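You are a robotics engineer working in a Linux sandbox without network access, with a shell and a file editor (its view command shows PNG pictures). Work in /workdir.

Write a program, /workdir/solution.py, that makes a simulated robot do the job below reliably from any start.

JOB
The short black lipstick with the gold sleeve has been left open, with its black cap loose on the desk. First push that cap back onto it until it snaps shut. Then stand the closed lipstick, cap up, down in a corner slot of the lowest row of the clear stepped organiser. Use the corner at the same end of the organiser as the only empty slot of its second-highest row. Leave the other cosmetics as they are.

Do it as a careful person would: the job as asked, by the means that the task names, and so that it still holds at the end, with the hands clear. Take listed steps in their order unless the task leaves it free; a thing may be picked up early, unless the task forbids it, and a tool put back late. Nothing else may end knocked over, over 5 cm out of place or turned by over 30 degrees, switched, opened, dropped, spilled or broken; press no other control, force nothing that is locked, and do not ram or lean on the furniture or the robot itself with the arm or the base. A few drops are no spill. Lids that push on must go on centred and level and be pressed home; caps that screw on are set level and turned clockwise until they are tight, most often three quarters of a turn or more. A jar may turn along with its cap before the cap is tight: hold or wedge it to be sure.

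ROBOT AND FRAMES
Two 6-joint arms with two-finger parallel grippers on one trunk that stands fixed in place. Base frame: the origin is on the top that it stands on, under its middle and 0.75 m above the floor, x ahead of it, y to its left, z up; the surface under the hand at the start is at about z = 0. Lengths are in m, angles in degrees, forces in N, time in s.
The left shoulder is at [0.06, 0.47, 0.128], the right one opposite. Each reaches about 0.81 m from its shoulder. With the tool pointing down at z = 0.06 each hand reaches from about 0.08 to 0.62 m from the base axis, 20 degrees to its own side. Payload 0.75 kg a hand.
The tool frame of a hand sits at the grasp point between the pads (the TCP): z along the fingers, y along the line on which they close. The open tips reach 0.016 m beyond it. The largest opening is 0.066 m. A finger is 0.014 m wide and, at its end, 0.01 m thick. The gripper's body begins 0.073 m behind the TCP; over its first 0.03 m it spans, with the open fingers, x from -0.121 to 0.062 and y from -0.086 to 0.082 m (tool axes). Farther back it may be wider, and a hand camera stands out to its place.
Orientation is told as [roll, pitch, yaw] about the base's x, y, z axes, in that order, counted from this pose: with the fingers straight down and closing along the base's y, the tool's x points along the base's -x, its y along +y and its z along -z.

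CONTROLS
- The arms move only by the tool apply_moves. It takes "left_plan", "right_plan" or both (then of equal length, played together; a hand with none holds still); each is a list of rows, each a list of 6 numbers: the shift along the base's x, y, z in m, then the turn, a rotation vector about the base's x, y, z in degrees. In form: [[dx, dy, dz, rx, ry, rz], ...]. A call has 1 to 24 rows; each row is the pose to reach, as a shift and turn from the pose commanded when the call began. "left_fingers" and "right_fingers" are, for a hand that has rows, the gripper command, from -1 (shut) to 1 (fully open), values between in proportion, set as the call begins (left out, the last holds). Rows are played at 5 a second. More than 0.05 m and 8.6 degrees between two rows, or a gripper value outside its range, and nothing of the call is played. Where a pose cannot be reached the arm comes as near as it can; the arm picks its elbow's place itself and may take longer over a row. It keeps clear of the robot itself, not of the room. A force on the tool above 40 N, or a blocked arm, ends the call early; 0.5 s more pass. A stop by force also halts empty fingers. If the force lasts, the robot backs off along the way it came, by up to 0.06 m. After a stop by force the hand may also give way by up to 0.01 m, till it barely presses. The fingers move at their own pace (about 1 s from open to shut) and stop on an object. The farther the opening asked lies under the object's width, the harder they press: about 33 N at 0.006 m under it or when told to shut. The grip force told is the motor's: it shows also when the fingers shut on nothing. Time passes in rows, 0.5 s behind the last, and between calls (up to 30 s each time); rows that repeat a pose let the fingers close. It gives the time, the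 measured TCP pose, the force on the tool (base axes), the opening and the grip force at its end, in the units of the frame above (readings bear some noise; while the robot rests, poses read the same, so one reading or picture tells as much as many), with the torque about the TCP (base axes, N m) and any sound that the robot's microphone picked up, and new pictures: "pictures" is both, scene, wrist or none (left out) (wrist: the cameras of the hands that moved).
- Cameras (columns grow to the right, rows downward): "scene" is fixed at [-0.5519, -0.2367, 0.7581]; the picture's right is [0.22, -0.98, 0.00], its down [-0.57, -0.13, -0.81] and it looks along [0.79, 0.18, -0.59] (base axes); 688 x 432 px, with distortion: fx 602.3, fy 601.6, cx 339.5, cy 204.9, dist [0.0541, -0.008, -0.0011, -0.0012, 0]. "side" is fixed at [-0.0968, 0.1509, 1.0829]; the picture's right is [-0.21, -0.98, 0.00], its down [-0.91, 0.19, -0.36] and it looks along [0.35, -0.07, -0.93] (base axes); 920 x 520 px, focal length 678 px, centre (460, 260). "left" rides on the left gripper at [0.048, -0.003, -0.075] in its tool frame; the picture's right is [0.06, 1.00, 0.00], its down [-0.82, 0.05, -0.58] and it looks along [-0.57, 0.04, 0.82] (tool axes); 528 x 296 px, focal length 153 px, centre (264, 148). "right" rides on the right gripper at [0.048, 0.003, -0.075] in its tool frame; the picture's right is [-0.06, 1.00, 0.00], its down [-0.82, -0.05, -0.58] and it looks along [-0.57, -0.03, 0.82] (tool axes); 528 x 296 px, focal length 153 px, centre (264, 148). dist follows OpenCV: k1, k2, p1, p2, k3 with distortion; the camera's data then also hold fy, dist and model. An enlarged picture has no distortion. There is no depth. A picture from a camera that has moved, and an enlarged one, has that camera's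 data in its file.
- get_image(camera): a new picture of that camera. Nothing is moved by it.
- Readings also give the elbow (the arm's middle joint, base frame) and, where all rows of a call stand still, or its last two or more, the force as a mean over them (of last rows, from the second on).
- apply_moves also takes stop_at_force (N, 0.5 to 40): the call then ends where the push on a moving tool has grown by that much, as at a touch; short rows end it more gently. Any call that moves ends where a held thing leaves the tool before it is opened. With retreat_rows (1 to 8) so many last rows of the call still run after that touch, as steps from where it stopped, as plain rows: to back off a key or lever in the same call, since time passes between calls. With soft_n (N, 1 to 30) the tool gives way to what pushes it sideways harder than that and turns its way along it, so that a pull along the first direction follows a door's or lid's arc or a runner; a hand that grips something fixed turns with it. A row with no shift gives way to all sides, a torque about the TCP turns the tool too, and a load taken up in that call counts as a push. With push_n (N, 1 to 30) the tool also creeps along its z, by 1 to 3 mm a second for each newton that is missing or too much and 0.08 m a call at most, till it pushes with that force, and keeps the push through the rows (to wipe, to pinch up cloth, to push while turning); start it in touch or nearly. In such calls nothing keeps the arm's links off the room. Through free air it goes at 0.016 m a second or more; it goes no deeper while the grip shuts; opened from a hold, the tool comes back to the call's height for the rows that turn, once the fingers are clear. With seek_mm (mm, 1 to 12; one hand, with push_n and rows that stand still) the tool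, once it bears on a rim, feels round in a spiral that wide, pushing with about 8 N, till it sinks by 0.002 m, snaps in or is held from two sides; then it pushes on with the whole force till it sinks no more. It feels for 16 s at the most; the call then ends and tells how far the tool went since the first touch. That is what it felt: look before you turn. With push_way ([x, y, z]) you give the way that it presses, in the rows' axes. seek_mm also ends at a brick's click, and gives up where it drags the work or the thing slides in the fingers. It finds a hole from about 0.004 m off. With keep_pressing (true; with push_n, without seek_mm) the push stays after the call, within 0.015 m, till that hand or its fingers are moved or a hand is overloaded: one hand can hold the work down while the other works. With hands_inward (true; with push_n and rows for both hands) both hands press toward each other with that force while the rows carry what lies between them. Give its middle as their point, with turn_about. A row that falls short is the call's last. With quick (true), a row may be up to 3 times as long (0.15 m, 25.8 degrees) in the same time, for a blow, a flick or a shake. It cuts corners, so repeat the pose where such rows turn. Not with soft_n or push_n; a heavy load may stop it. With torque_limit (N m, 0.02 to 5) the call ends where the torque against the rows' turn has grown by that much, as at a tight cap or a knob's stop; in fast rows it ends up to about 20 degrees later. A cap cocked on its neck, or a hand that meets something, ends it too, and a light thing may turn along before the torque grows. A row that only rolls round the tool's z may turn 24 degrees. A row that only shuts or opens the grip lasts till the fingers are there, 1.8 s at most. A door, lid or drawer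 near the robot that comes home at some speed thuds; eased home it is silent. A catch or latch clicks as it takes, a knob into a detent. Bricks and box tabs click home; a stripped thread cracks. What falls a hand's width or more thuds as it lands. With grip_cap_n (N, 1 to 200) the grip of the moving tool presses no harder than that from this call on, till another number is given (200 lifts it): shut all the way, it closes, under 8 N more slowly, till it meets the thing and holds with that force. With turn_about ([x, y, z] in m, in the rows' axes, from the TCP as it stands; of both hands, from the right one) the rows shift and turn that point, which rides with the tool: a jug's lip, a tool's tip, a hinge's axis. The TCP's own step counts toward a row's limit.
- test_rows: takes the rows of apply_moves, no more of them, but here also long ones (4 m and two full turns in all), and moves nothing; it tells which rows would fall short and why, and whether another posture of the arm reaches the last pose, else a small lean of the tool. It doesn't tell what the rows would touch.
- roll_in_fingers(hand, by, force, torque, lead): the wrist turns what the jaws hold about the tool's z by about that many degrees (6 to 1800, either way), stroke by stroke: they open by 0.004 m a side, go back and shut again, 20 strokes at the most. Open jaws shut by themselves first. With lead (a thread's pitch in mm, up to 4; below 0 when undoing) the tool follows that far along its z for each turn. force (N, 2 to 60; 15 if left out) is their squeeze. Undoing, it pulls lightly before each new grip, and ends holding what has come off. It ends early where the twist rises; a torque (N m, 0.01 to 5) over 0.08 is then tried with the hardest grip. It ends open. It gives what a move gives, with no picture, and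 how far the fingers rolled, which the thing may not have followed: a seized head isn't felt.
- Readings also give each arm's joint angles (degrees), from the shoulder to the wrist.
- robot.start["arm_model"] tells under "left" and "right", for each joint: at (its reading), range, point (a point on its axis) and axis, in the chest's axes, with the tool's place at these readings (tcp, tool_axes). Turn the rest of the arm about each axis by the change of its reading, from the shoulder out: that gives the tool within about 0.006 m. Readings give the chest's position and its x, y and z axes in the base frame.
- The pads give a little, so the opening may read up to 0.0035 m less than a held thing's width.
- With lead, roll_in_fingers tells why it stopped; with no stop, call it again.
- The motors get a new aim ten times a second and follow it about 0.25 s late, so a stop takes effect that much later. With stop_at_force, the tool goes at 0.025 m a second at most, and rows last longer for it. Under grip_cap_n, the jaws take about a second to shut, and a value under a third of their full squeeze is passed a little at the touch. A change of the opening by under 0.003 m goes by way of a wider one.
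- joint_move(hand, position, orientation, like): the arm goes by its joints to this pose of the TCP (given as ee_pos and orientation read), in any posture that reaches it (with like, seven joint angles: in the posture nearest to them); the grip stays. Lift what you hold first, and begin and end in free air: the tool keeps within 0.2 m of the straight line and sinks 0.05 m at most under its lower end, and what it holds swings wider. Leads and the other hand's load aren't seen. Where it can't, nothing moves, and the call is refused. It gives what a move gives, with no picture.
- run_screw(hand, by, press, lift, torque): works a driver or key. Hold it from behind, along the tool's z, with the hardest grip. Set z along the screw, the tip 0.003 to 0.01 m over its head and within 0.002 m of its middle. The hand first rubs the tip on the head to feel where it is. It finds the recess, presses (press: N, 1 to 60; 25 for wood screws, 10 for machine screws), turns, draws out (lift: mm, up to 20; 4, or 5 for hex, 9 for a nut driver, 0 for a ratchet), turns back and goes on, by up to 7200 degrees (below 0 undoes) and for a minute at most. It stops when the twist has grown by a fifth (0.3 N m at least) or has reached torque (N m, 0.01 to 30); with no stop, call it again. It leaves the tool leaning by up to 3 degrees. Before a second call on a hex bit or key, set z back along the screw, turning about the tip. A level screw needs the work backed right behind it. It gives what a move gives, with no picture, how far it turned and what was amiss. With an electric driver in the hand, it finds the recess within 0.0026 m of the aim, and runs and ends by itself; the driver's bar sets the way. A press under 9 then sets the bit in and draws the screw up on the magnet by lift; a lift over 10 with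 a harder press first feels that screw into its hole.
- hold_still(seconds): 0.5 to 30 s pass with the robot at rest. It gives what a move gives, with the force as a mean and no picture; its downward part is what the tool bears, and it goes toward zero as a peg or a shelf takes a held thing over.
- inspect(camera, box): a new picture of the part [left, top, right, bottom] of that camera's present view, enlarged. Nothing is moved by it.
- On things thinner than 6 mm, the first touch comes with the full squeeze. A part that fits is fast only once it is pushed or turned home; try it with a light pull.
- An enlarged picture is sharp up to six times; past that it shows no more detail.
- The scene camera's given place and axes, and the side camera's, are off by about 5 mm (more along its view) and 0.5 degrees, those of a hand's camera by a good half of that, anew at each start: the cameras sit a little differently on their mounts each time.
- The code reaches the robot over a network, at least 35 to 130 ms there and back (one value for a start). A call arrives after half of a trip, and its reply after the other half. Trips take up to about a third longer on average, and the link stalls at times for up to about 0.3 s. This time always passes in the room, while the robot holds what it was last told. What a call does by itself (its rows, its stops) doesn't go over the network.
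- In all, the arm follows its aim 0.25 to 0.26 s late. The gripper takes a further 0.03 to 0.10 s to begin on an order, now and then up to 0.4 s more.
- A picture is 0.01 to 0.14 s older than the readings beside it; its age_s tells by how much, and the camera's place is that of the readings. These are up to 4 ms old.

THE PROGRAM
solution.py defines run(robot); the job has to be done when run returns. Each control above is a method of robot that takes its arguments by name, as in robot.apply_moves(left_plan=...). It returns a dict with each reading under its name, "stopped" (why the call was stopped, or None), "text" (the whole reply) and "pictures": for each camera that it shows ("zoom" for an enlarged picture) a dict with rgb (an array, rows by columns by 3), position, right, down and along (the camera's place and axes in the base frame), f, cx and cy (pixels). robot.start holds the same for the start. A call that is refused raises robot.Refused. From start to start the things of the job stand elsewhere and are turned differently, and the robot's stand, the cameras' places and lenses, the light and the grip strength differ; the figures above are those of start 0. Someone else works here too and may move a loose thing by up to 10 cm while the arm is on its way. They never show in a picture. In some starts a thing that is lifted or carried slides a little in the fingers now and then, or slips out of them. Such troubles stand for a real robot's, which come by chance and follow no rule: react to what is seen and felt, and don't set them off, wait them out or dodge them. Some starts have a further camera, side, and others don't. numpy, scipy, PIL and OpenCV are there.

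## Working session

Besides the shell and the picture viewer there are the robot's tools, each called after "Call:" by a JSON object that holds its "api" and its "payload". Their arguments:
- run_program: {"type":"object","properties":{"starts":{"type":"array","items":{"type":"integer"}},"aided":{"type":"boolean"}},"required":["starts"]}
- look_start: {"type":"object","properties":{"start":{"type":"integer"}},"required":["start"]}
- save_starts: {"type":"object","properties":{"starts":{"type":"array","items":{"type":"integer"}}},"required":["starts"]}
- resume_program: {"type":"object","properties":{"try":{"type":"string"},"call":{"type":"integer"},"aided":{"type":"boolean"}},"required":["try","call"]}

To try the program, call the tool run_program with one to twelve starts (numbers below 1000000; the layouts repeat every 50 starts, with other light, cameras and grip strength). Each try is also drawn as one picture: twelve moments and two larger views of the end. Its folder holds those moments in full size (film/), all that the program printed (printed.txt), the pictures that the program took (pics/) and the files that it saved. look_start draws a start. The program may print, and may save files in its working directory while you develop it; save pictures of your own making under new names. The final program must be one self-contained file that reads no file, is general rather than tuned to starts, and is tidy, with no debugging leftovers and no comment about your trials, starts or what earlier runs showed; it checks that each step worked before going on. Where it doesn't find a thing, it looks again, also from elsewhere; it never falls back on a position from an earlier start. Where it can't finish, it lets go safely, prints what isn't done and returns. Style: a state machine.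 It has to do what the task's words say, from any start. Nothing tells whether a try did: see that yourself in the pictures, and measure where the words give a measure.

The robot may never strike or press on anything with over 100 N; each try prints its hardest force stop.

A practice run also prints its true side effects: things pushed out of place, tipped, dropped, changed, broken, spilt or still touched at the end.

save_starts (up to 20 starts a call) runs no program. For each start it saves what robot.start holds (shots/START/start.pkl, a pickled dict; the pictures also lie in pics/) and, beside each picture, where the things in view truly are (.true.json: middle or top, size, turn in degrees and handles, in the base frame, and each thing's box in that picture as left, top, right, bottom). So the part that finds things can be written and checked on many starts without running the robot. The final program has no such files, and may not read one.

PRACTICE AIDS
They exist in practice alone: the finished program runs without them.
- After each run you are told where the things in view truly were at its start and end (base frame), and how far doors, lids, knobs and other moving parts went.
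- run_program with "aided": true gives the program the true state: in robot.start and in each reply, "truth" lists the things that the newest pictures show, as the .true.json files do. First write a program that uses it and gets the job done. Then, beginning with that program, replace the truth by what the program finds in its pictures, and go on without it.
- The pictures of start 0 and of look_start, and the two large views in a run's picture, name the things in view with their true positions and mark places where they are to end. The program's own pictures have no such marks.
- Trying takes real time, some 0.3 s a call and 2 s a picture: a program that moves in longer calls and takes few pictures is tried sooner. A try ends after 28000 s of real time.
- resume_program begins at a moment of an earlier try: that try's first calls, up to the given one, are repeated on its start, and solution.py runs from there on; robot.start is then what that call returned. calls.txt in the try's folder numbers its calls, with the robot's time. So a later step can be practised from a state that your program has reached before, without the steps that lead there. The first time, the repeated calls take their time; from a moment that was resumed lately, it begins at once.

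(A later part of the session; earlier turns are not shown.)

Call:
{"api": "run_program", "payload": {"starts": [162,163,164,165,166,167,168,169,170,171,172,173]}}

```text
start 162: the program ran to its end; ended at 119 s after 84 calls; force stops 0; side effects: none; picture: runs/029_start162/film.png
truly, at the start (base frame, m): black lipstick middle [0.161, -0.154, 0.014], turned -80.0 degrees; front row sixth slot top [0.35, -0.18, 0.003], turned -89.0 degrees; plastic sticker wallet middle [0.353, 0.474, 0.014], turned -72.0 degrees; canister lid middle [0.494, 0.618, 0.108], turned -30.0 degrees; purple exercise book middle [0.33, 0.442, 0.01], turned -85.0 degrees; colourful sticker magazine middle [0.351, 0.415, 0.006], turned -87.0 degrees; lower puzzle magazine middle [0.343, 0.419, 0.002], turned -87.0 degrees; white charger cord middle [0.498, 0.566, 0.039]; white charger plug middle [0.573, 0.494, 0.087], turned -131.0 degrees; lamp head middle [0.55, 0.62, 0.153], turned to -0.1 degrees (shut -15.0, open 50.0); yellow lamb figure middle [0.526, 0.424, 0.026], turned -55.0 degrees; mint pen cap middle [0.566, 0.321, 0.13], turned -59.0 degrees; red and white canister middle [0.494, 0.618, 0.056], turned -30.0 degrees; clear green box lid middle [0.592, 0.434, 0.073], turned to -0.0 degrees (shut 0.0, open 115.0); clear jar lid middle [0.584, 0.497, 0.055], turned -90.0 degrees; round hamster figure middle [0.546, 0.354, 0.048], turned -62.0 degrees
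truly, at the end (base frame, m): black lipstick middle [0.351, -0.18, 0.017], turned -81.0 degrees; front row sixth slot top [0.35, -0.18, 0.003], turned -89.0 degrees; plastic sticker wallet middle [0.353, 0.474, 0.014], turned -72.0 degrees; canister lid middle [0.494, 0.618, 0.108], turned -30.0 degrees; purple exercise book middle [0.33, 0.442, 0.01], turned -85.0 degrees; colourful sticker magazine middle [0.351, 0.415, 0.006], turned -87.0 degrees; lower puzzle magazine middle [0.343, 0.419, 0.002], turned -87.0 degrees; white charger cord middle [0.498, 0.566, 0.039]; white charger plug middle [0.573, 0.494, 0.087], turned -131.0 degrees; lamp head middle [0.55, 0.62, 0.153], turned to -0.1 degrees (shut -15.0, open 50.0); yellow lamb figure middle [0.526, 0.424, 0.026], turned -55.0 degrees; mint pen cap middle [0.566, 0.321, 0.13], turned -59.0 degrees; red and white canister middle [0.494, 0.618, 0.056], turned -30.0 degrees; clear green box lid middle [0.592, 0.434, 0.073], turned to -0.0 degrees (shut 0.0, open 115.0); clear jar lid middle [0.584, 0.497, 0.055], turned -90.0 degrees; round hamster figure middle [0.546, 0.354, 0.048], turned -62.0 degrees
truly, parts that move: lamp head turns from -15 (shut) to 50 (open) degrees: -0.1 at the start, -0.1 to -0.1 on the way, -0.1 at the end; clear green box lid turns from 0 (shut) to 115 (open) degrees: -0 at the start, -0 to -0 on the way, -0 at the end; black lipstick sleeve turns from 0 (shut) to 300 (open) degrees: -0 at the start, -0 to -0 on the way, -0 at the end; black lipstick bullet slides from 0 (shut) to 14 (open) mm: -0 at the start, -0 to -0 on the way, -0 at the end
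Done: the lipstick is capped and stands in the corner slot.

start 163: the program ran to its end; ended at 118 s after 88 calls; force stops 0; side effects: none; picture: runs/029_start163/film.png
truly, at the start (base frame, m): black lipstick middle [0.103, -0.161, 0.014], turned -177.0 degrees; front row sixth slot top [0.35, -0.18, 0.003], turned -89.0 degrees; plastic sticker wallet middle [0.353, 0.474, 0.014], turned -72.0 degrees; canister lid middle [0.494, 0.618, 0.108], turned -30.0 degrees; purple exercise book middle [0.33, 0.442, 0.01], turned -85.0 degrees; colourful sticker magazine middle [0.351, 0.415, 0.006], turned -87.0 degrees; lower puzzle magazine middle [0.343, 0.419, 0.002], turned -87.0 degrees; white charger cord middle [0.498, 0.566, 0.039]; white charger plug middle [0.573, 0.494, 0.087], turned -131.0 degrees; lamp head middle [0.55, 0.62, 0.153], turned to -0.1 degrees (shut -15.0, open 50.0); yellow lamb figure middle [0.526, 0.424, 0.026], turned -55.0 degrees; mint pen cap middle [0.566, 0.321, 0.13], turned -59.0 degrees; red and white canister middle [0.494, 0.618, 0.056], turned -30.0 degrees; clear green box lid middle [0.592, 0.434, 0.073], turned to -0.0 degrees (shut 0.0, open 115.0); clear jar lid middle [0.584, 0.497, 0.055], turned -90.0 degrees; round hamster figure middle [0.546, 0.354, 0.048], turned -62.0 degrees
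truly, at the end (base frame, m): black lipstick middle [0.351, -0.179, 0.017], turned 164.0 degrees; front row sixth slot top [0.35, -0.18, 0.003], turned -89.0 degrees; plastic sticker wallet middle [0.353, 0.474, 0.014], turned -72.0 degrees; canister lid middle [0.494, 0.618, 0.108], turned -30.0 degrees; purple exercise book middle [0.33, 0.442, 0.01], turned -85.0 degrees; colourful sticker magazine middle [0.351, 0.415, 0.006], turned -87.0 degrees; lower puzzle magazine middle [0.343, 0.419, 0.002], turned -87.0 degrees; white charger cord middle [0.498, 0.566, 0.039]; white charger plug middle [0.573, 0.494, 0.087], turned -131.0 degrees; lamp head middle [0.55, 0.62, 0.153], turned to -0.1 degrees (shut -15.0, open 50.0); yellow lamb figure middle [0.526, 0.424, 0.026], turned -55.0 degrees; mint pen cap middle [0.566, 0.321, 0.13], turned -59.0 degrees; red and white canister middle [0.494, 0.618, 0.056], turned -30.0 degrees; clear green box lid middle [0.592, 0.434, 0.073], turned to -0.0 degrees (shut 0.0, open 115.0); clear jar lid middle [0.584, 0.497, 0.055], turned -90.0 degrees; round hamster figure middle [0.546, 0.354, 0.048], turned -62.0 degrees
truly, parts that move: lamp head turns from -15 (shut) to 50 (open) degrees: -0.1 at the start, -0.1 to -0.1 on the way, -0.1 at the end; clear green box lid turns from 0 (shut) to 115 (open) degrees: -0 at the start, -0 to -0 on the way, -0 at the end; black lipstick sleeve turns from 0 (shut) to 300 (open) degrees: -0 at the start, -0 to 0.2 on the way, -0 at the end; black lipstick bullet slides from 0 (shut) to 14 (open) mm: -0 at the start, -0 to -0 on the way, -0 at the end
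Done: the lipstick is capped and stands in the corner slot.

start 164: the program ran to its end; ended at 107 s after 79 calls; force stops 0; side effects: none; picture: runs/029_start164/film.png
truly, at the start (base frame, m): black lipstick middle [0.085, -0.145, 0.014], turned -79.0 degrees; front row sixth slot top [0.35, -0.18, 0.003], turned -89.0 degrees; sweet tub lid middle [0.451, -0.58, 0.109], turned -128.0 degrees; canister lid middle [0.494, 0.618, 0.108], turned -30.0 degrees; cream jar lid middle [0.298, -0.573, 0.05], turned -115.0 degrees; lamp head middle [0.55, 0.62, 0.153], turned to -0.1 degrees (shut -15.0, open 50.0); plastic sticker wallet middle [0.353, 0.474, 0.014], turned -72.0 degrees; powder compact lid middle [0.4, -0.516, 0.025], turned to 0.1 degrees (shut 0.0, open 100.0); white charger plug middle [0.573, 0.494, 0.087], turned -131.0 degrees; purple exercise book middle [0.33, 0.442, 0.01], turned -85.0 degrees; powder compact catch middle [0.378, -0.497, 0.01], slid to -0.0 (shut 0.0, open 0.002); white charger cord middle [0.498, 0.566, 0.039]; mint pen cap middle [0.566, 0.321, 0.13], turned -59.0 degrees; white cream jar middle [0.298, -0.573, 0.027], turned -115.0 degrees; colourful sticker magazine middle [0.351, 0.415, 0.006], turned -87.0 degrees; lower puzzle magazine middle [0.343, 0.419, 0.002], turned -87.0 degrees
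truly, at the end (base frame, m): black lipstick middle [0.351, -0.178, 0.017], turned -92.0 degrees; front row sixth slot top [0.35, -0.18, 0.003], turned -89.0 degrees; canister lid middle [0.494, 0.618, 0.108], turned -30.0 degrees; lamp head middle [0.55, 0.62, 0.153], turned to -0.1 degrees (shut -15.0, open 50.0); plastic sticker wallet middle [0.353, 0.474, 0.014], turned -72.0 degrees; white charger plug middle [0.573, 0.494, 0.087], turned -131.0 degrees; cream jar lid middle [0.298, -0.573, 0.05], turned -115.0 degrees; purple exercise book middle [0.33, 0.442, 0.01], turned -85.0 degrees; white charger cord middle [0.498, 0.566, 0.039]; mint pen cap middle [0.566, 0.321, 0.13], turned -59.0 degrees; colourful sticker magazine middle [0.351, 0.415, 0.006], turned -87.0 degrees; sweet tub lid middle [0.451, -0.58, 0.109], turned -128.0 degrees; lower puzzle magazine middle [0.343, 0.419, 0.002], turned -87.0 degrees; powder compact catch middle [0.378, -0.497, 0.01], slid to -0.0 (shut 0.0, open 0.002); powder compact lid middle [0.4, -0.516, 0.025], turned to 0.1 degrees (shut 0.0, open 100.0); short black pen cap middle [0.581, 0.325, 0.123], turned -58.0 degrees
truly, parts that move: lamp head turns from -15 (shut) to 50 (open) degrees: -0.1 at the start, -0.1 to -0.1 on the way, -0.1 at the end; powder compact lid turns from 0 (shut) to 100 (open) degrees: 0.1 at the start, 0.1 to 0.1 on the way, 0.1 at the end; powder compact catch slides from 0 (shut) to 2 (open) mm: -0 at the start, -0 to -0 on the way, -0 at the end; black lipstick sleeve turns from 0 (shut) to 300 (open) degrees: -0 at the start, -0 to 4.6 on the way, 4.6 at the end; black lipstick bullet slides from 0 (shut) to 14 (open) mm: -0 at the start, -0 to 0.2 on the way, 0.2 at the end
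Done: the lipstick is capped and stands in the corner slot.

start 165: the program ran to its end; ended at 120 s after 90 calls; force stops 0; side effects: none; picture: runs/029_start165/film.png
truly, at the start (base frame, m): black lipstick middle [0.128, -0.318, 0.014], turned -77.0 degrees; front row sixth slot top [0.35, -0.23, 0.003], turned -89.0 degrees; square dusty pink lip gloss wand middle [0.401, -0.101, 0.079], turned -90.0 degrees; beige square lip gloss wand middle [0.427, -0.1, 0.103], turned -90.0 degrees; square mauve-pink lip gloss wand middle [0.401, -0.127, 0.078], turned -90.0 degrees; plum lip gloss wand middle [0.427, -0.122, 0.103], turned -90.0 degrees; lilac lip gloss wand middle [0.268, -0.083, 0.009], turned -6.0 degrees; coral lip gloss wand middle [0.299, -0.094, 0.007], turned 4.0 degrees; blush pink lip gloss middle [0.363, 0.0, 0.009], turned -86.0 degrees; square dusty pink lip gloss middle [0.401, -0.101, 0.054], turned -90.0 degrees; dark teal lip gloss wand middle [0.427, -0.147, 0.103], turned -90.0 degrees; red and white lipstick middle [0.237, -0.081, 0.01], turned 174.0 degrees; black-capped rosewood lip gloss wand middle [0.401, -0.155, 0.078], turned -90.0 degrees; beige square lip gloss middle [0.427, -0.1, 0.074], turned -90.0 degrees; slim nude lip gloss middle [0.364, -0.074, 0.007], turned -83.0 degrees; lilac lip gloss middle [0.266, -0.105, 0.008], turned -6.0 degrees
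truly, at the end (base frame, m): black lipstick middle [0.35, -0.23, 0.017], turned -73.0 degrees; front row sixth slot top [0.35, -0.23, 0.003], turned -89.0 degrees; plastic sticker wallet middle [0.353, 0.424, 0.014], turned -72.0 degrees; purple exercise book middle [0.33, 0.392, 0.01], turned -85.0 degrees; yellow lip gloss middle [0.328, -0.328, 0.011], turned -102.0 degrees; yellow lip gloss wand middle [0.349, -0.332, 0.011], turned -102.0 degrees; brick-red lip gloss wand middle [0.428, -0.23, 0.095], turned -90.0 degrees; colourful sticker magazine middle [0.351, 0.365, 0.006], turned -87.0 degrees; pale pink flowered lip gloss middle [0.335, -0.306, 0.009], turned -101.0 degrees; lower puzzle magazine middle [0.343, 0.369, 0.002], turned -87.0 degrees; pale pink flowered lip gloss wand middle [0.354, -0.31, 0.009], turned -101.0 degrees; black lipstick cap middle [0.35, -0.23, 0.052], turned -98.0 degrees; green mouse mat middle [0.412, -0.464, 0.001], turned -93.0 degrees; deep coral capsule lip gloss middle [0.315, -0.283, 0.008], turned -101.0 degrees; deep coral capsule lip gloss wand middle [0.345, -0.289, 0.008], turned -101.0 degrees; powder compact catch middle [0.378, -0.547, 0.01], slid to -0.0 (shut 0.0, open 0.002)
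truly, parts that move: powder compact lid turns from 0 (shut) to 100 (open) degrees: 0.1 at the start, 0.1 to 0.1 on the way, 0.1 at the end; powder compact catch slides from 0 (shut) to 2 (open) mm: -0 at the start, -0 to -0 on the way, -0 at the end; black lipstick sleeve turns from 0 (shut) to 300 (open) degrees: -0 at the start, -0 to 4.7 on the way, 4.7 at the end; black lipstick bullet slides from 0 (shut) to 14 (open) mm: -0 at the start, -0 to 0.2 on the way, 0.2 at the end
Done: the lipstick is capped and stands in the corner slot.

start 166: the program ran to its end; ended at 121 s after 88 calls; force stops 0; side effects: none; picture: runs/029_start166/film.png
truly, at the start (base frame, m): black lipstick middle [0.12, -0.088, 0.014], turned 71.0 degrees; front row sixth slot top [0.35, -0.18, 0.003], turned -89.0 degrees; square dusty pink lip gloss wand middle [0.401, -0.051, 0.079], turned -90.0 degrees; beige square lip gloss wand middle [0.427, -0.05, 0.103], turned -90.0 degrees; square mauve-pink lip gloss wand middle [0.401, -0.076, 0.078], turned -90.0 degrees; plum lip gloss wand middle [0.427, -0.072, 0.103], turned -90.0 degrees; black-capped rosewood lip gloss wand middle [0.401, -0.105, 0.078], turned -90.0 degrees; dark teal lip gloss wand middle [0.427, -0.097, 0.103], turned -90.0 degrees; lilac lip gloss wand middle [0.268, -0.033, 0.009], turned -6.0 degrees; coral lip gloss wand middle [0.299, -0.044, 0.007], turned 4.0 degrees; square dusty pink lip gloss middle [0.401, -0.051, 0.054], turned -90.0 degrees; beige square lip gloss middle [0.427, -0.05, 0.074], turned -90.0 degrees; red and white lipstick middle [0.237, -0.031, 0.01], turned 174.0 degrees; lilac lip gloss middle [0.266, -0.055, 0.008], turned -6.0 degrees; square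 mauve-pink lip gloss middle [0.401, -0.076, 0.054], turned -90.0 degrees; plum lip gloss middle [0.427, -0.072, 0.075], turned -90.0 degrees
truly, at the end (base frame, m): black lipstick middle [0.349, -0.18, 0.017], turned 61.0 degrees; front row sixth slot top [0.35, -0.18, 0.003], turned -89.0 degrees; cream jar lid middle [0.298, -0.573, 0.05], turned -115.0 degrees; purple exercise book middle [0.33, 0.442, 0.01], turned -85.0 degrees; sweet tub lid middle [0.451, -0.58, 0.109], turned -128.0 degrees; plastic sticker wallet middle [0.353, 0.475, 0.014], turned -72.0 degrees; powder compact catch middle [0.378, -0.496, 0.01], slid to -0.0 (shut 0.0, open 0.002); colourful sticker magazine middle [0.351, 0.415, 0.006], turned -87.0 degrees; powder compact lid middle [0.4, -0.516, 0.025], turned to 0.1 degrees (shut 0.0, open 100.0); lower puzzle magazine middle [0.343, 0.419, 0.002], turned -87.0 degrees; green mouse mat middle [0.412, -0.413, 0.001], turned -93.0 degrees; white cream jar middle [0.298, -0.573, 0.027], turned -115.0 degrees; pink piglet powder compact middle [0.4, -0.516, 0.008], turned -132.0 degrees; yellow lip gloss middle [0.328, -0.278, 0.011], turned -102.0 degrees; yellow lip gloss wand middle [0.349, -0.282, 0.011], turned -102.0 degrees; black sunglasses middle [0.548, -0.431, 0.094], turned -98.0 degrees
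truly, parts that move: powder compact lid turns from 0 (shut) to 100 (open) degrees: 0.1 at the start, 0.1 to 0.1 on the way, 0.1 at the end; powder compact catch slides from 0 (shut) to 2 (open) mm: -0 at the start, -0 to -0 on the way, -0 at the end; pale pink basket right handle turns from 0 (shut) to 104 (open) degrees: -0 at the start, -0 to -0 on the way, -0 at the end; timer start button slides from 0 (shut) to 1 (open) mm: -0 at the start, -0 to -0 on the way, -0 at the end; pale pink basket left handle turns from 0 (shut) to 104 (open) degrees: -0 at the start, -0 to -0 on the way, -0 at the end; grey-blue basket left handle turns from 0 (shut) to 104 (open) degrees: -0 at the start, -0 to -0 on the way, -0 at the end; black lipstick sleeve turns from 0 (shut) to 300 (open) degrees: -0 at the start, -0 to 0.7 on the way, 0.2 at the end; black lipstick bullet slides from 0 (shut) to 14 (open) mm: -0 at the start, -0 to -0 on the way, 0 at the end
Done: the lipstick is capped and stands in the corner slot.

start 167: the program ran to its end; ended at 123 s after 91 calls; force stops 0; side effects: none; picture: runs/029_start167/film.png
truly, at the start (base frame, m): black lipstick middle [0.084, -0.104, 0.014], turned 103.0 degrees; front row sixth slot top [0.35, -0.18, 0.003], turned -89.0 degrees; square dusty pink lip gloss wand middle [0.401, -0.051, 0.079], turned -90.0 degrees; square mauve-pink lip gloss wand middle [0.401, -0.076, 0.078], turned -90.0 degrees; beige square lip gloss wand middle [0.427, -0.05, 0.103], turned -90.0 degrees; plum lip gloss wand middle [0.427, -0.072, 0.103], turned -90.0 degrees; black-capped rosewood lip gloss wand middle [0.401, -0.105, 0.078], turned -90.0 degrees; dark teal lip gloss wand middle [0.427,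 -0.097, 0.103], turned -90.0 degrees; lilac lip gloss wand middle [0.268, -0.033, 0.009], turned -6.0 degrees; coral lip gloss wand middle [0.299, -0.044, 0.007], turned 4.0 degrees; square dusty pink lip gloss middle [0.401, -0.051, 0.054], turned -90.0 degrees; black-capped terracotta lip gloss wand middle [0.402, -0.131, 0.078], turned -90.0 degrees; lilac lip gloss middle [0.266, -0.055, 0.008], turned -6.0 degrees; pink rosette lip gloss wand middle [0.427, -0.124, 0.102], turned -90.0 degrees; red and white lipstick middle [0.237, -0.031, 0.01], turned 174.0 degrees; beige square lip gloss middle [0.427, -0.05, 0.074], turned -90.0 degrees
truly, at the end (base frame, m): black lipstick middle [0.351, -0.179, 0.017], turned 69.0 degrees; front row sixth slot top [0.351, -0.18, 0.003], turned -89.0 degrees; cream jar lid middle [0.298, -0.573, 0.05], turned -115.0 degrees; purple exercise book middle [0.33, 0.442, 0.01], turned -85.0 degrees; sweet tub lid middle [0.451, -0.58, 0.109], turned -128.0 degrees; plastic sticker wallet middle [0.353, 0.475, 0.014], turned -72.0 degrees; colourful sticker magazine middle [0.351, 0.415, 0.006], turned -87.0 degrees; powder compact catch middle [0.378, -0.496, 0.01], slid to -0.0 (shut 0.0, open 0.002); lower puzzle magazine middle [0.343, 0.419, 0.002], turned -87.0 degrees; powder compact lid middle [0.4, -0.516, 0.025], turned to 0.1 degrees (shut 0.0, open 100.0); green mouse mat middle [0.412, -0.413, 0.001], turned -93.0 degrees; white cream jar middle [0.298, -0.573, 0.027], turned -115.0 degrees; yellow lip gloss middle [0.328, -0.278, 0.011], turned -102.0 degrees; pink piglet powder compact middle [0.4, -0.516, 0.008], turned -132.0 degrees; yellow lip gloss wand middle [0.349, -0.282, 0.011], turned -102.0 degrees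; black sunglasses middle [0.548, -0.431, 0.094], turned -98.0 degrees
truly, parts that move: powder compact lid turns from 0 (shut) to 100 (open) degrees: 0.1 at the start, 0.1 to 0.1 on the way, 0.1 at the end; powder compact catch slides from 0 (shut) to 2 (open) mm: -0 at the start, -0 to -0 on the way, -0 at the end; black lipstick sleeve turns from 0 (shut) to 300 (open) degrees: -0 at the start, -0 to -0 on the way, -0 at the end; black lipstick bullet slides from 0 (shut) to 14 (open) mm: -0 at the start, -0 to -0 on the way, -0 at the end
Done: the lipstick is capped and stands in the corner slot.

start 168: the program ran to its end; ended at 110 s after 80 calls; force stops 0; side effects: none; picture: runs/029_start168/film.png
truly, at the start (base frame, m): black lipstick middle [0.167, -0.187, 0.014], turned -2.0 degrees; front row sixth slot top [0.35, -0.18, 0.003], turned -89.0 degrees; plastic sticker wallet middle [0.353, 0.474, 0.014], turned -72.0 degrees; canister lid middle [0.494, 0.618, 0.108], turned -30.0 degrees; purple exercise book middle [0.33, 0.442, 0.01], turned -85.0 degrees; colourful sticker magazine middle [0.351, 0.415, 0.006], turned -87.0 degrees; lower puzzle magazine middle [0.343, 0.419, 0.002], turned -87.0 degrees; white charger cord middle [0.498, 0.566, 0.039]; white charger plug middle [0.573, 0.494, 0.087], turned -131.0 degrees; lamp head middle [0.55, 0.62, 0.153], turned to -0.1 degrees (shut -15.0, open 50.0); yellow lamb figure middle [0.526, 0.424, 0.026], turned -55.0 degrees; mint pen cap middle [0.566, 0.321, 0.13], turned -59.0 degrees; red and white canister middle [0.494, 0.618, 0.056], turned -30.0 degrees; clear green box lid middle [0.592, 0.434, 0.073], turned to -0.0 degrees (shut 0.0, open 115.0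); clear jar lid middle [0.584, 0.497, 0.055], turned -90.0 degrees; round hamster figure middle [0.546, 0.354, 0.048], turned -62.0 degrees
truly, at the end (base frame, m): black lipstick middle [0.35, -0.181, 0.017], turned 2.0 degrees; front row sixth slot top [0.35, -0.18, 0.003], turned -89.0 degrees; plastic sticker wallet middle [0.353, 0.474, 0.014], turned -72.0 degrees; canister lid middle [0.494, 0.618, 0.108], turned -30.0 degrees; purple exercise book middle [0.33, 0.442, 0.01], turned -85.0 degrees; colourful sticker magazine middle [0.351, 0.415, 0.006], turned -87.0 degrees; lower puzzle magazine middle [0.343, 0.419, 0.002], turned -87.0 degrees; white charger cord middle [0.498, 0.566, 0.039]; white charger plug middle [0.573, 0.494, 0.087], turned -131.0 degrees; lamp head middle [0.55, 0.62, 0.153], turned to -0.1 degrees (shut -15.0, open 50.0); yellow lamb figure middle [0.526, 0.424, 0.026], turned -55.0 degrees; red and white canister middle [0.494, 0.618, 0.056], turned -30.0 degrees; mint pen cap middle [0.566, 0.321, 0.13], turned -59.0 degrees; clear green box lid middle [0.592, 0.434, 0.073], turned to -0.0 degrees (shut 0.0, open 115.0); clear jar lid middle [0.584, 0.497, 0.055], turned -90.0 degrees; round hamster figure middle [0.546, 0.354, 0.048], turned -62.0 degrees
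truly, parts that move: lamp head turns from -15 (shut) to 50 (open) degrees: -0.1 at the start, -0.1 to -0.1 on the way, -0.1 at the end; clear green box lid turns from 0 (shut) to 115 (open) degrees: -0 at the start, -0 to -0 on the way, -0 at the end; black lipstick sleeve turns from 0 (shut) to 300 (open) degrees: -0 at the start, -0 to 1.7 on the way, 1.7 at the end; black lipstick bullet slides from 0 (shut) to 14 (open) mm: -0 at the start, -0 to 0.1 on the way, 0.1 at the end
Done: the lipstick is capped and stands in the corner slot.

start 169: the program ran to its end; ended at 110 s after 75 calls; force stops 0; side effects: none; picture: runs/029_start169/film.png
truly, at the start (base frame, m): black lipstick middle [0.162, -0.093, 0.014], turned 37.0 degrees; front row sixth slot top [0.35, -0.18, 0.003], turned -89.0 degrees; square dusty pink lip gloss wand middle [0.401, -0.051, 0.079], turned -90.0 degrees; beige square lip gloss wand middle [0.427, -0.05, 0.103], turned -90.0 degrees; square mauve-pink lip gloss wand middle [0.401, -0.077, 0.078], turned -90.0 degrees; plum lip gloss wand middle [0.427, -0.072, 0.103], turned -90.0 degrees; black-capped rosewood lip gloss wand middle [0.401, -0.105, 0.078], turned -90.0 degrees; lilac lip gloss wand middle [0.268, -0.033, 0.009], turned -6.0 degrees; dark teal lip gloss wand middle [0.427, -0.097, 0.103], turned -90.0 degrees; coral lip gloss wand middle [0.299, -0.044, 0.007], turned 4.0 degrees; square dusty pink lip gloss middle [0.401, -0.051, 0.054], turned -90.0 degrees; red and white lipstick middle [0.237, -0.031, 0.01], turned 174.0 degrees; lilac lip gloss middle [0.266, -0.055, 0.008], turned -6.0 degrees; beige square lip gloss middle [0.427, -0.05, 0.074], turned -90.0 degrees;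 square mauve-pink lip gloss middle [0.401, -0.077, 0.054], turned -90.0 degrees; coral lip gloss middle [0.301, -0.068, 0.007], turned 4.0 degrees
truly, at the end (base frame, m): black lipstick middle [0.351, -0.179, 0.017], turned 31.0 degrees; front row sixth slot top [0.351, -0.18, 0.003], turned -89.0 degrees; cream jar lid middle [0.298, -0.573, 0.05], turned -115.0 degrees; purple exercise book middle [0.33, 0.442, 0.01], turned -85.0 degrees; sweet tub lid middle [0.451, -0.58, 0.109], turned -128.0 degrees; plastic sticker wallet middle [0.353, 0.474, 0.014], turned -72.0 degrees; colourful sticker magazine middle [0.351, 0.415, 0.006], turned -87.0 degrees; powder compact lid middle [0.4, -0.516, 0.025], turned to 0.1 degrees (shut 0.0, open 100.0); lower puzzle magazine middle [0.343, 0.419, 0.002], turned -87.0 degrees; green mouse mat middle [0.412, -0.414, 0.001], turned -93.0 degrees; white cream jar middle [0.298, -0.573, 0.027], turned -115.0 degrees; pink piglet powder compact middle [0.4, -0.516, 0.008], turned -132.0 degrees; yellow lip gloss middle [0.328, -0.278, 0.011], turned -102.0 degrees; yellow lip gloss wand middle [0.349, -0.282, 0.011], turned -102.0 degrees; black sunglasses middle [0.548, -0.431, 0.094], turned -98.0 degrees; small wire sunglasses middle [0.528, -0.381, 0.065], turned -90.0 degrees
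truly, parts that move: powder compact lid turns from 0 (shut) to 100 (open) degrees: 0.1 at the start, 0.1 to 0.1 on the way, 0.1 at the end; black lipstick sleeve turns from 0 (shut) to 300 (open) degrees: -0 at the start, -0 to 2.7 on the way, 2.7 at the end; black lipstick bullet slides from 0 (shut) to 14 (open) mm: -0 at the start, -0 to 0.1 on the way, 0.1 at the end; powder compact catch slides from 0 (shut) to 2 (open) mm: -0 at the start, -0 to -0 on the way, -0 at the end
Done: the lipstick is capped and stands in the corner slot.

start 170: the program ran to its end; ended at 107 s after 77 calls; force stops 0; side effects: none; picture: runs/029_start170/film.png
truly, at the start (base frame, m): black lipstick middle [0.179, -0.268, 0.014], turned 6.0 degrees; front row sixth slot top [0.35, -0.18, 0.003], turned -89.0 degrees; black sunglasses middle [0.548, -0.431, 0.094], turned -98.0 degrees; small wire sunglasses middle [0.528, -0.381, 0.065], turned -90.0 degrees; plastic sticker wallet middle [0.353, 0.475, 0.014], turned -72.0 degrees; canister lid middle [0.494, 0.618, 0.108], turned -30.0 degrees; sweet tub lid middle [0.451, -0.58, 0.109], turned -128.0 degrees; purple exercise book middle [0.33, 0.442, 0.01], turned -85.0 degrees; green mouse mat middle [0.412, -0.413, 0.001], turned -93.0 degrees; colourful sticker magazine middle [0.351, 0.415, 0.006], turned -87.0 degrees; powder compact lid middle [0.4, -0.516, 0.025], turned to 0.1 degrees (shut 0.0, open 100.0); lower puzzle magazine middle [0.343, 0.419, 0.002], turned -87.0 degrees; lamp head middle [0.55, 0.62, 0.153], turned to -0.1 degrees (shut -15.0, open 50.0); grey-blue glasses sleeve middle [0.594, -0.395, 0.122], turned -90.0 degrees; white charger cord middle [0.498, 0.567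, 0.039]; white charger plug middle [0.572, 0.494, 0.087], turned -131.0 degrees
truly, at the end (base frame, m): black lipstick middle [0.351, -0.179, 0.017], turned 19.0 degrees; front row sixth slot top [0.351, -0.18, 0.003], turned -89.0 degrees; plastic sticker wallet middle [0.353, 0.475, 0.014], turned -72.0 degrees; canister lid middle [0.494, 0.618, 0.108], turned -30.0 degrees; purple exercise book middle [0.33, 0.442, 0.01], turned -85.0 degrees; colourful sticker magazine middle [0.351, 0.415, 0.006], turned -87.0 degrees; lower puzzle magazine middle [0.343, 0.419, 0.002], turned -87.0 degrees; white charger cord middle [0.498, 0.567, 0.039]; lamp head middle [0.55, 0.62, 0.153], turned to -0.1 degrees (shut -15.0, open 50.0); white charger plug middle [0.572, 0.494, 0.087], turned -131.0 degrees; yellow lamb figure middle [0.526, 0.424, 0.026], turned -55.0 degrees; mint pen cap middle [0.566, 0.321, 0.13], turned -59.0 degrees; red and white canister middle [0.494, 0.618, 0.056], turned -30.0 degrees; clear green box lid middle [0.592, 0.434, 0.073], turned to -0.0 degrees (shut 0.0, open 115.0); clear jar lid middle [0.584, 0.497, 0.055], turned -90.0 degrees; cream jar lid middle [0.298, -0.573, 0.05], turned -115.0 degrees
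truly, parts that move: powder compact lid turns from 0 (shut) to 100 (open) degrees: 0.1 at the start, 0.1 to 0.1 on the way, 0.1 at the end; lamp head turns from -15 (shut) to 50 (open) degrees: -0.1 at the start, -0.1 to -0.1 on the way, -0.1 at the end; black lipstick sleeve turns from 0 (shut) to 300 (open) degrees: -0 at the start, -0 to 4.2 on the way, 4.2 at the end; black lipstick bullet slides from 0 (shut) to 14 (open) mm: -0 at the start, -0 to 0.2 on the way, 0.2 at the end; clear green box lid turns from 0 (shut) to 115 (open) degrees: -0 at the start, -0 to -0 on the way, -0 at the end
Done: the lipstick is capped and stands in the corner slot.

start 171: the program ran to its end; ended at 108 s after 81 calls; force stops 0; side effects: none; picture: runs/029_start171/film.png
truly, at the start (base frame, m): black lipstick middle [0.076, -0.174, 0.014], turned -109.0 degrees; front row sixth slot top [0.35, -0.18, 0.003], turned -89.0 degrees; plastic sticker wallet middle [0.353, 0.474, 0.014], turned -72.0 degrees; canister lid middle [0.494, 0.618, 0.108], turned -30.0 degrees; purple exercise book middle [0.33, 0.442, 0.01], turned -85.0 degrees; colourful sticker magazine middle [0.351, 0.415, 0.006], turned -87.0 degrees; yellow lip gloss wand middle [0.349, -0.282, 0.011], turned -102.0 degrees; lamp head middle [0.55, 0.62, 0.153], turned to -0.1 degrees (shut -15.0, open 50.0); lower puzzle magazine middle [0.343, 0.419, 0.002], turned -87.0 degrees; white charger cord middle [0.498, 0.566, 0.039]; yellow lip gloss middle [0.328, -0.278, 0.011], turned -102.0 degrees; white charger plug middle [0.573, 0.494, 0.087], turned -131.0 degrees; brick-red lip gloss wand middle [0.428, -0.18, 0.095], turned -90.0 degrees; green mouse mat middle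 [0.412, -0.414, 0.001], turned -93.0 degrees; pale pink flowered lip gloss wand middle [0.354, -0.26, 0.009], turned -101.0 degrees; yellow lamb figure middle [0.526, 0.424, 0.026], turned -55.0 degrees
truly, at the end (base frame, m): black lipstick middle [0.351, -0.178, 0.017], turned -133.0 degrees; front row sixth slot top [0.35, -0.18, 0.003], turned -89.0 degrees; plastic sticker wallet middle [0.353, 0.474, 0.014], turned -72.0 degrees; canister lid middle [0.494, 0.618, 0.108], turned -30.0 degrees; purple exercise book middle [0.33, 0.442, 0.01], turned -85.0 degrees; colourful sticker magazine middle [0.351, 0.415, 0.006], turned -87.0 degrees; lamp head middle [0.55, 0.62, 0.153], turned to -0.1 degrees (shut -15.0, open 50.0); lower puzzle magazine middle [0.343, 0.419, 0.002], turned -87.0 degrees; white charger cord middle [0.498, 0.566, 0.039]; white charger plug middle [0.573, 0.494, 0.087], turned -131.0 degrees; yellow lamb figure middle [0.526, 0.424, 0.026], turned -55.0 degrees; mint pen cap middle [0.566, 0.321, 0.13], turned -59.0 degrees; red and white canister middle [0.494, 0.618, 0.056], turned -30.0 degrees; clear green box lid middle [0.592, 0.434, 0.073], turned to -0.0 degrees (shut 0.0, open 115.0); clear jar lid middle [0.584, 0.497, 0.055], turned -90.0 degrees; cream jar lid middle [0.298, -0.573, 0.05], turned -115.0 degrees
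truly, parts that move: lamp head turns from -15 (shut) to 50 (open) degrees: -0.1 at the start, -0.1 to -0.1 on the way, -0.1 at the end; black lipstick sleeve turns from 0 (shut) to 300 (open) degrees: -0 at the start, -0 to 0.7 on the way, 0.4 at the end; black lipstick bullet slides from 0 (shut) to 14 (open) mm: -0 at the start, -0 to -0 on the way, 0 at the end; clear green box lid turns from 0 (shut) to 115 (open) degrees: -0 at the start, -0 to -0 on the way, -0 at the end
Done: the lipstick is capped and stands in the corner slot.

start 172: the program ran to its end; ended at 114 s after 82 calls; force stops 0; side effects: none; picture: runs/029_start172/film.png
truly, at the start (base frame, m): black lipstick middle [0.161, -0.33, 0.014], turned -130.0 degrees; front row sixth slot top [0.35, -0.23, 0.003], turned -89.0 degrees; canister lid middle [0.494, 0.568, 0.108], turned -30.0 degrees; lamp head middle [0.55, 0.57, 0.153], turned to -0.1 degrees (shut -15.0, open 50.0); white charger cord middle [0.498, 0.517, 0.039]; plastic sticker wallet middle [0.353, 0.425, 0.014], turned -72.0 degrees; red and white canister middle [0.494, 0.568, 0.056], turned -30.0 degrees; purple exercise book middle [0.33, 0.392, 0.01], turned -85.0 degrees; white charger plug middle [0.572, 0.444, 0.087], turned -131.0 degrees; colourful sticker magazine middle [0.351, 0.365, 0.006], turned -87.0 degrees; lower puzzle magazine middle [0.343, 0.369, 0.002], turned -87.0 degrees; lamp neck middle [0.575, 0.589, 0.101], turned to -0.0 degrees (shut -25.0, open 40.0); clear jar lid middle [0.584, 0.447, 0.055], turned -90.0 degrees; yellow lamb figure middle [0.526, 0.374, 0.026], turned -55.0 degrees; clear green box lid middle [0.592, 0.384, 0.073], turned to -0.0 degrees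 (shut 0.0, open 115.0); burger desk lamp middle [0.567, 0.54, 0.021], turned -90.0 degrees
truly, at the end (base frame, m): black lipstick middle [0.351, -0.229, 0.017], turned -118.0 degrees; front row sixth slot top [0.35, -0.23, 0.003], turned -89.0 degrees; canister lid middle [0.494, 0.568, 0.108], turned -30.0 degrees; lamp head middle [0.55, 0.57, 0.153], turned to -0.1 degrees (shut -15.0, open 50.0); white charger cord middle [0.498, 0.517, 0.039]; plastic sticker wallet middle [0.353, 0.425, 0.014], turned -72.0 degrees; red and white canister middle [0.494, 0.568, 0.056], turned -30.0 degrees; purple exercise book middle [0.33, 0.392, 0.01], turned -85.0 degrees; white charger plug middle [0.572, 0.444, 0.087], turned -131.0 degrees; colourful sticker magazine middle [0.351, 0.365, 0.006], turned -87.0 degrees; lower puzzle magazine middle [0.343, 0.369, 0.002], turned -87.0 degrees; lamp neck middle [0.575, 0.589, 0.101], turned to -0.0 degrees (shut -25.0, open 40.0); clear jar lid middle [0.584, 0.447, 0.055], turned -90.0 degrees; yellow lamb figure middle [0.526, 0.374, 0.026], turned -55.0 degrees; clear green box lid middle [0.592, 0.384, 0.073], turned to -0.0 degrees (shut 0.0, open 115.0); yellow lip gloss middle [0.328, -0.328, 0.011], turned -102.0 degrees
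truly, parts that move: lamp head turns from -15 (shut) to 50 (open) degrees: -0.1 at the start, -0.1 to -0.1 on the way, -0.1 at the end; lamp neck turns from -25 (shut) to 40 (open) degrees: -0 at the start, -0 to -0 on the way, -0 at the end; clear green box lid turns from 0 (shut) to 115 (open) degrees: -0 at the start, -0 to -0 on the way, -0 at the end; black lipstick sleeve turns from 0 (shut) to 300 (open) degrees: -0 at the start, -0 to 5.3 on the way, 5.2 at the end; black lipstick bullet slides from 0 (shut) to 14 (open) mm: -0 at the start, -0 to -0 on the way, -0 at the end
Done: the lipstick is capped and stands in the corner slot.

start 173: the program ran to its end; ended at 247 s after 338 calls; force stops 0; side effects: none; picture: runs/029_start173/film.png
truly, at the start (base frame, m): black lipstick middle [0.062, -0.328, 0.014], turned -97.0 degrees; front row sixth slot top [0.3, -0.23, 0.003], turned -89.0 degrees; beige square lip gloss wand middle [0.377, -0.1, 0.103], turned -90.0 degrees; square dusty pink lip gloss wand middle [0.351, -0.101, 0.079], turned -90.0 degrees; plum lip gloss wand middle [0.377, -0.122, 0.103], turned -90.0 degrees; square mauve-pink lip gloss wand middle [0.351, -0.127, 0.078], turned -90.0 degrees; dark teal lip gloss wand middle [0.377, -0.147, 0.103], turned -90.0 degrees; beige square lip gloss middle [0.377, -0.1, 0.074], turned -90.0 degrees; black-capped rosewood lip gloss wand middle [0.351, -0.155, 0.078], turned -90.0 degrees; square dusty pink lip gloss middle [0.351, -0.101, 0.054], turned -90.0 degrees; plum lip gloss middle [0.377, -0.122, 0.075], turned -90.0 degrees; square mauve-pink lip gloss middle [0.351, -0.127, 0.054], turned -90.0 degrees; blush pink lip gloss middle [0.313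, 0.0, 0.009], turned -86.0 degrees; pink rosette lip gloss wand middle [0.377, -0.174, 0.102], turned -90.0 degrees; slim nude lip gloss middle [0.314, -0.074, 0.007], turned -83.0 degrees; black-capped terracotta lip gloss wand middle [0.352, -0.181, 0.078], turned -90.0 degrees
truly, at the end (base frame, m): black lipstick middle [0.301, -0.228, 0.017], turned -19.0 degrees; front row sixth slot top [0.3, -0.23, 0.003], turned -89.0 degrees; brick-red lip gloss wand middle [0.378, -0.23, 0.095], turned -90.0 degrees; plastic sticker wallet middle [0.303, 0.424, 0.014], turned -72.0 degrees; small wire sunglasses middle [0.478, -0.431, 0.065], turned -90.0 degrees; black sunglasses middle [0.498, -0.481, 0.094], turned -98.0 degrees; yellow lip gloss wand middle [0.299, -0.332, 0.011], turned -102.0 degrees; purple exercise book middle [0.28, 0.392, 0.01], turned -85.0 degrees; yellow lip gloss middle [0.278, -0.328, 0.011], turned -102.0 degrees; green mouse mat middle [0.362, -0.464, 0.001], turned -93.0 degrees; colourful sticker magazine middle [0.301, 0.365, 0.006], turned -87.0 degrees; pale pink flowered lip gloss wand middle [0.304, -0.31, 0.009], turned -101.0 degrees; lower puzzle magazine middle [0.293, 0.369, 0.002], turned -87.0 degrees; pale pink flowered lip gloss middle [0.285, -0.306, 0.009], turned -101.0 degrees; sweet tub lid middle [0.401, -0.63, 0.109], turned -128.0 degrees; pink pearl lip gloss wand middle [0.352, -0.205, 0.077], turned -90.0 degrees
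truly, parts that move: pale pink basket left handle turns from 0 (shut) to 104 (open) degrees: -0 at the start, -0 to -0 on the way, -0 at the end; pale pink basket right handle turns from 0 (shut) to 104 (open) degrees: -0 at the start, -0 to -0 on the way, -0 at the end; black lipstick sleeve turns from 0 (shut) to 300 (open) degrees: -0 at the start, -0 to 4.5 on the way, 4.4 at the end; black lipstick bullet slides from 0 (shut) to 14 (open) mm: -0 at the start, -0 to 0.2 on the way, 0.2 at the end
Done: the lipstick is capped and stands in the corner slot.
```

```bash
cd /workdir && python3 st.py 029; cat dev.py; cat st.py
```

```text
029_start162  #84 t=119 finish -> No | spots c.94 c.90 c.94 o.93 o.83 o.94 | G31/15 30/14 30/14 57/15 57/15 58/15 58/16 58/16 | cap 8 slot 7 [' 0.4 -0.2  2.9']
029_start163  #88 t=118 finish -> No | spots c.93 c.89 c.93 o.97 o.89 o.95 | G32/15 31/14 31/14 59/14 58/14 59/15 59/15 | cap 9 slot 9 ['1.  0.2 1.9']
029_start164  #79 t=107 finish -> No | spots c.92 c.91 c.95 o.94 o.89 o.95 | G32/14 32/14 32/13 59/14 59/14 59/15 59/15 | cap 7 slot 6 ['1.2 1.6 1. ']
029_start165  #90 t=120 finish -> No | spots c.89 c.90 c.92 o.90 o.87 o.95 | G32/15 32/14 31/14 59/15 58/15 59/15 59/15 59/16 | cap 10 slot 5 ['-0.9 -0.9  2.8']
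029_start166  #88 t=121 finish -> No | spots c.00 c.99 c.99 o.93 o.88 o.94 | G33/15 33/15 33/15 60/15 60/15 60/15 60/15 60/15 | cap 8 slot 5 ['-0.5  0.3  0.5']
029_start167  #91 t=123 finish -> No | spots c.92 c.89 c.92 o.90 o.82 o.94 | G31/15 31/14 31/14 58/15 58/15 58/15 58/15 58/15 | cap 10 slot 7 ['0.5 0.1 2.4']
029_start168  #80 t=110 finish -> No | spots c.93 c.91 c.94 o.95 o.89 o.95 | G31/14 31/14 31/14 58/15 58/15 58/15 | cap 9 slot 6 [' 0.4 -0.7  1.1']
029_start169  #75 t=110 finish -> No | spots c.93 c.91 c.94 o.94 o.90 o.94 | G32/15 32/16 31/14 58/15 58/14 58/15 | cap 7 slot 5 ['-0.3  0.4  3.8']
029_start170  #77 t=107 finish -> No | spots c.92 c.91 c.93 o.95 o.91 o.97 | G33/14 32/14 32/14 59/15 59/15 59/15 | cap 7 slot 7 ['0.9 0.7 1.6']
029_start171  #81 t=108 finish -> No | spots c.92 c.91 c.94 o.97 o.86 o.95 | G32/14 32/14 32/14 59/15 59/14 59/15 59/15 | cap 9 slot 6 ['1.2 2.2 1.4']
029_start172  #82 t=114 finish -> No | spots c.97 c.93 c.97 o.98 o.90 o.97 | G32/14 32/14 32/14 59/15 59/15 59/15 | cap 7 slot 5 ['1.1 0.9 0.9']
029_start173  #338 t=247 finish -> N | spots o.97 o.95 o.98 o.92 c.93 c.89 c.94 o.92 o.88 o.95 | G24/24 24/24 25/25 G32/15 31/14 32/14 60/15 59/14 60/15 60/15 60/15 60/15 | cap 9 slot 6 ['0.9 0.7 1.9']
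      #258 t=144 set_down -> take_stock 


import pickle as _pk, traceback as _tb, time as _time
np.set_printoptions(precision=1, suppress=True, linewidth=200)
_LOG = []; _FITS = []; _NOTES = []
def note(*a):
    t = next((o['time'] for n, k, o in _LOG[::-1] if 'time' in o), 0)
    _NOTES.append('#%d t=%.0f ' % (len(_LOG) - 1, t) + ' '.join(str(x) for x in a))
class _Rec:
    def __init__(s, r): s._r = r; s.start = r.start; s.Refused = r.Refused; _LOG.append(('start', {}, r.start))
    def __getattr__(s, n):
        def f(**k):
            try: o = getattr(s._r, n)(**k)
            except s.Refused as e: note('REFUSED', n, str(e)[:200]); raise
            _LOG.append((n, k, o))
            if o.get('stopped'): note('STOPPED', o['stopped'])
            if o.get('heard'): note('HEARD', o['heard'])
            return o
        return f
_vinit = View.__init__
def _vi(self, p): _vinit(self, p); self.n = len(_LOG) - 1
View.__init__ = _vi
_fit = fit
def fit(view, model, guess, hidden=None, *a, **k):
    pose, share = _fit(view, model, guess, hidden, *a, **k)
    pts, _, _, seen = model.outline(pose, view.eye)
    if hidden: seen = seen & ~hidden(pts, view.eye)
    if not _FITS or _FITS[-1][0] is not view: _FITS.append((view, {}))
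    d = _FITS[-1][1]; key = getattr(model, 'name', 'org')
    if key not in d or share > d[key][2]: d[key] = (view.project(pts), seen, share)
    return pose, share
def _show(x):
    if isinstance(x, Pose): return 'P%s ax%s' % (x.p * 1000, np.degrees(x.axis[:2]))
    if isinstance(x, Round): return x.name
    if isinstance(x, tuple): return ' '.join(_show(a) for a in x)
    if isinstance(x, np.ndarray): return str(x * 1000 if np.abs(x).max() < .2 else x)
    if isinstance(x, float): return '%.1f' % x
    return getattr(x, '__name__', str(x)[:20])
def _shares(): return ' '.join('%s=%.2f' % (k[:4], v[2]) for k, v in _FITS[-1][1].items()) if _FITS else ''
def _wrap(cls, name, extra=lambda s: ''):
    f = getattr(cls, name)
    def g(self, *a, **k):
        try: r = f(self, *a, **k)
        except Setback as e:
            if not hasattr(e, 'told'): note('SETBACK in', name, ':', e, '|', _shares()); e.told = 1
            raise
        note(name, '->', _show(r), extra(self)); return r
    g.__name__ = name; setattr(cls, name, g)
for _n, _f in list(vars(Job).items()):
    if callable(_f) and _n not in ('__init__', 'run', 'views', 'mouth', 'put_cap', 'slot', 'over_slot', 'slot_view', 'bare_spots', 'cap_offset', 'slot_offset', 'choose_slot', 'find_slot_again', 'find', 'first_yaw', 'bring_cap'): _wrap(Job, _n)
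_wrap(Job, 'find', lambda s: _shares())
for _n in ('choose_slot', 'find_slot_again'): _wrap(Job, _n, lambda s: 'col %s slot %s %s' % (s.column, _show(s.slot()), _shares()))
_wrap(Job, 'cap_offset', lambda s: 'lip %s capTilt %s %s' % (_show(s.lipstick), np.degrees(s.hand.thing.axis @ s.mouth().R)[:2], _shares()))
_wrap(Job, 'slot_offset', lambda s: 'slot %s tilt %s %s' % (_show(s.slot()), np.degrees(s.hand.thing.axis @ s.slot().R)[:2], _shares()))
_wrap(Job, 'bring_cap', lambda s: 'drift %s' % (-s.drift * 20000))
_wrap(Hand, 'choose_grip')
_wrap(Hand, 'spot', lambda s: _shares())
for _n in ('measure_load', 'grip'): _wrap(Hand, _n, lambda s: 'held %s w=%.1f %s' % (_show(s.held), s.width * 1000, _shares()))
_wrap(Hand, 'push', lambda s: '%s F%s' % (s.pose.p * 1000, _LOG[-1][2].get('right_mean force')))
_MOVES = []
_mv = Arm.move
def _move(self, goal, step=0.025, free=True, **o):
    start = self.joints.copy(); path = self.route(start, goal, step); lever = self.chain(path[-1])[1][2]
    sag, fr = self.SAG * lever + self.extra_sag, self.FRICTION + self.LOAD_FRICTION * np.abs(lever) + self.extra_friction
    _mv(self, goal, step, free, **o)
    if self.side == 'right': _MOVES.append(dict(n=len(_LOG) - 1, start=start, path=path, sag=sag, fr=fr, end=self.joints.copy(), free=free))
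Arm.move = _move
def _dump():
    _pk.dump(_MOVES, open('moves.pkl', 'wb'))
    open('notes.txt', 'w').write('\n'.join(_NOTES) + '\n')
    _pk.dump(_LOG, open('log.pkl', 'wb'))
    ims = []
    for view, fits in _FITS:
        im = np.ascontiguousarray((255 * (view.rgb[..., ::-1] / 255) ** .75).astype(np.uint8))
        for j, (p, seen, share) in enumerate(fits.values()):
            for a in p[seen & view.shows(p)]: cv2.circle(im, (int(round(a[0])), int(round(a[1]))), 0, [(0, 255, 0), (255, 255, 0), (0, 0, 255)][j % 3], -1)
        im = cv2.resize(im, (528, 296), interpolation=cv2.INTER_AREA)[:, 84:-84].copy()
        cv2.putText(im, '#%d ' % view.n + ' '.join('%s %.2f' % (k[:4], f[2]) for k, f in fits.items()), (3, 14), 0, .45, (0, 255, 255)); ims.append(im)
    for k in range(0, len(ims), 20):
        part = ims[k:k + 20]; part += [np.zeros_like(part[0])] * (-len(part) % 5)
        cv2.imwrite('fits%d.png' % (k // 20), np.vstack([np.hstack(part[i:i + 5]) for i in range(0, len(part), 5)]))
_run = run
def run(robot):
    try: _run(_Rec(robot))
    except Exception: print(_tb.format_exc()); note(_tb.format_exc())
    finally: _dump()
import sys,glob,re
for d in sorted(sum([glob.glob(f'runs/{a}_start*') for a in sys.argv[1:]],[])):
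    T=open(d+'/notes.txt').read()
    sp=re.findall(r' spot -> .* (\w)\w+=([\d.]+)\n',T)
    held=re.findall(r'(grip|measure_load) -> None held P\[(.*?)\] ax\[(.*?)\]',T)
    hs=' '.join(('G' if k=='grip' else '')+'%.0f/%.0f'%(float(p.split()[2]),-float(a.split()[0])) for k,p,a in held)
    off=re.findall(r'slot_offset -> \[(.*?)\]',T)
    print(d[5:].ljust(13),T.split('\n')[-2][:22],'| spots',' '.join(a+b[1:] for a,b in sp),'|',hs,'| cap',T.count('cap_offset'),'slot',len(off),off[-1:] )
    for l in T.split('\n'):
        if re.search('SETBACK|STOPPED|REFUSED|Error|set_down ->|HEARD (?!snap)',l): print('     ',l[:150])
```

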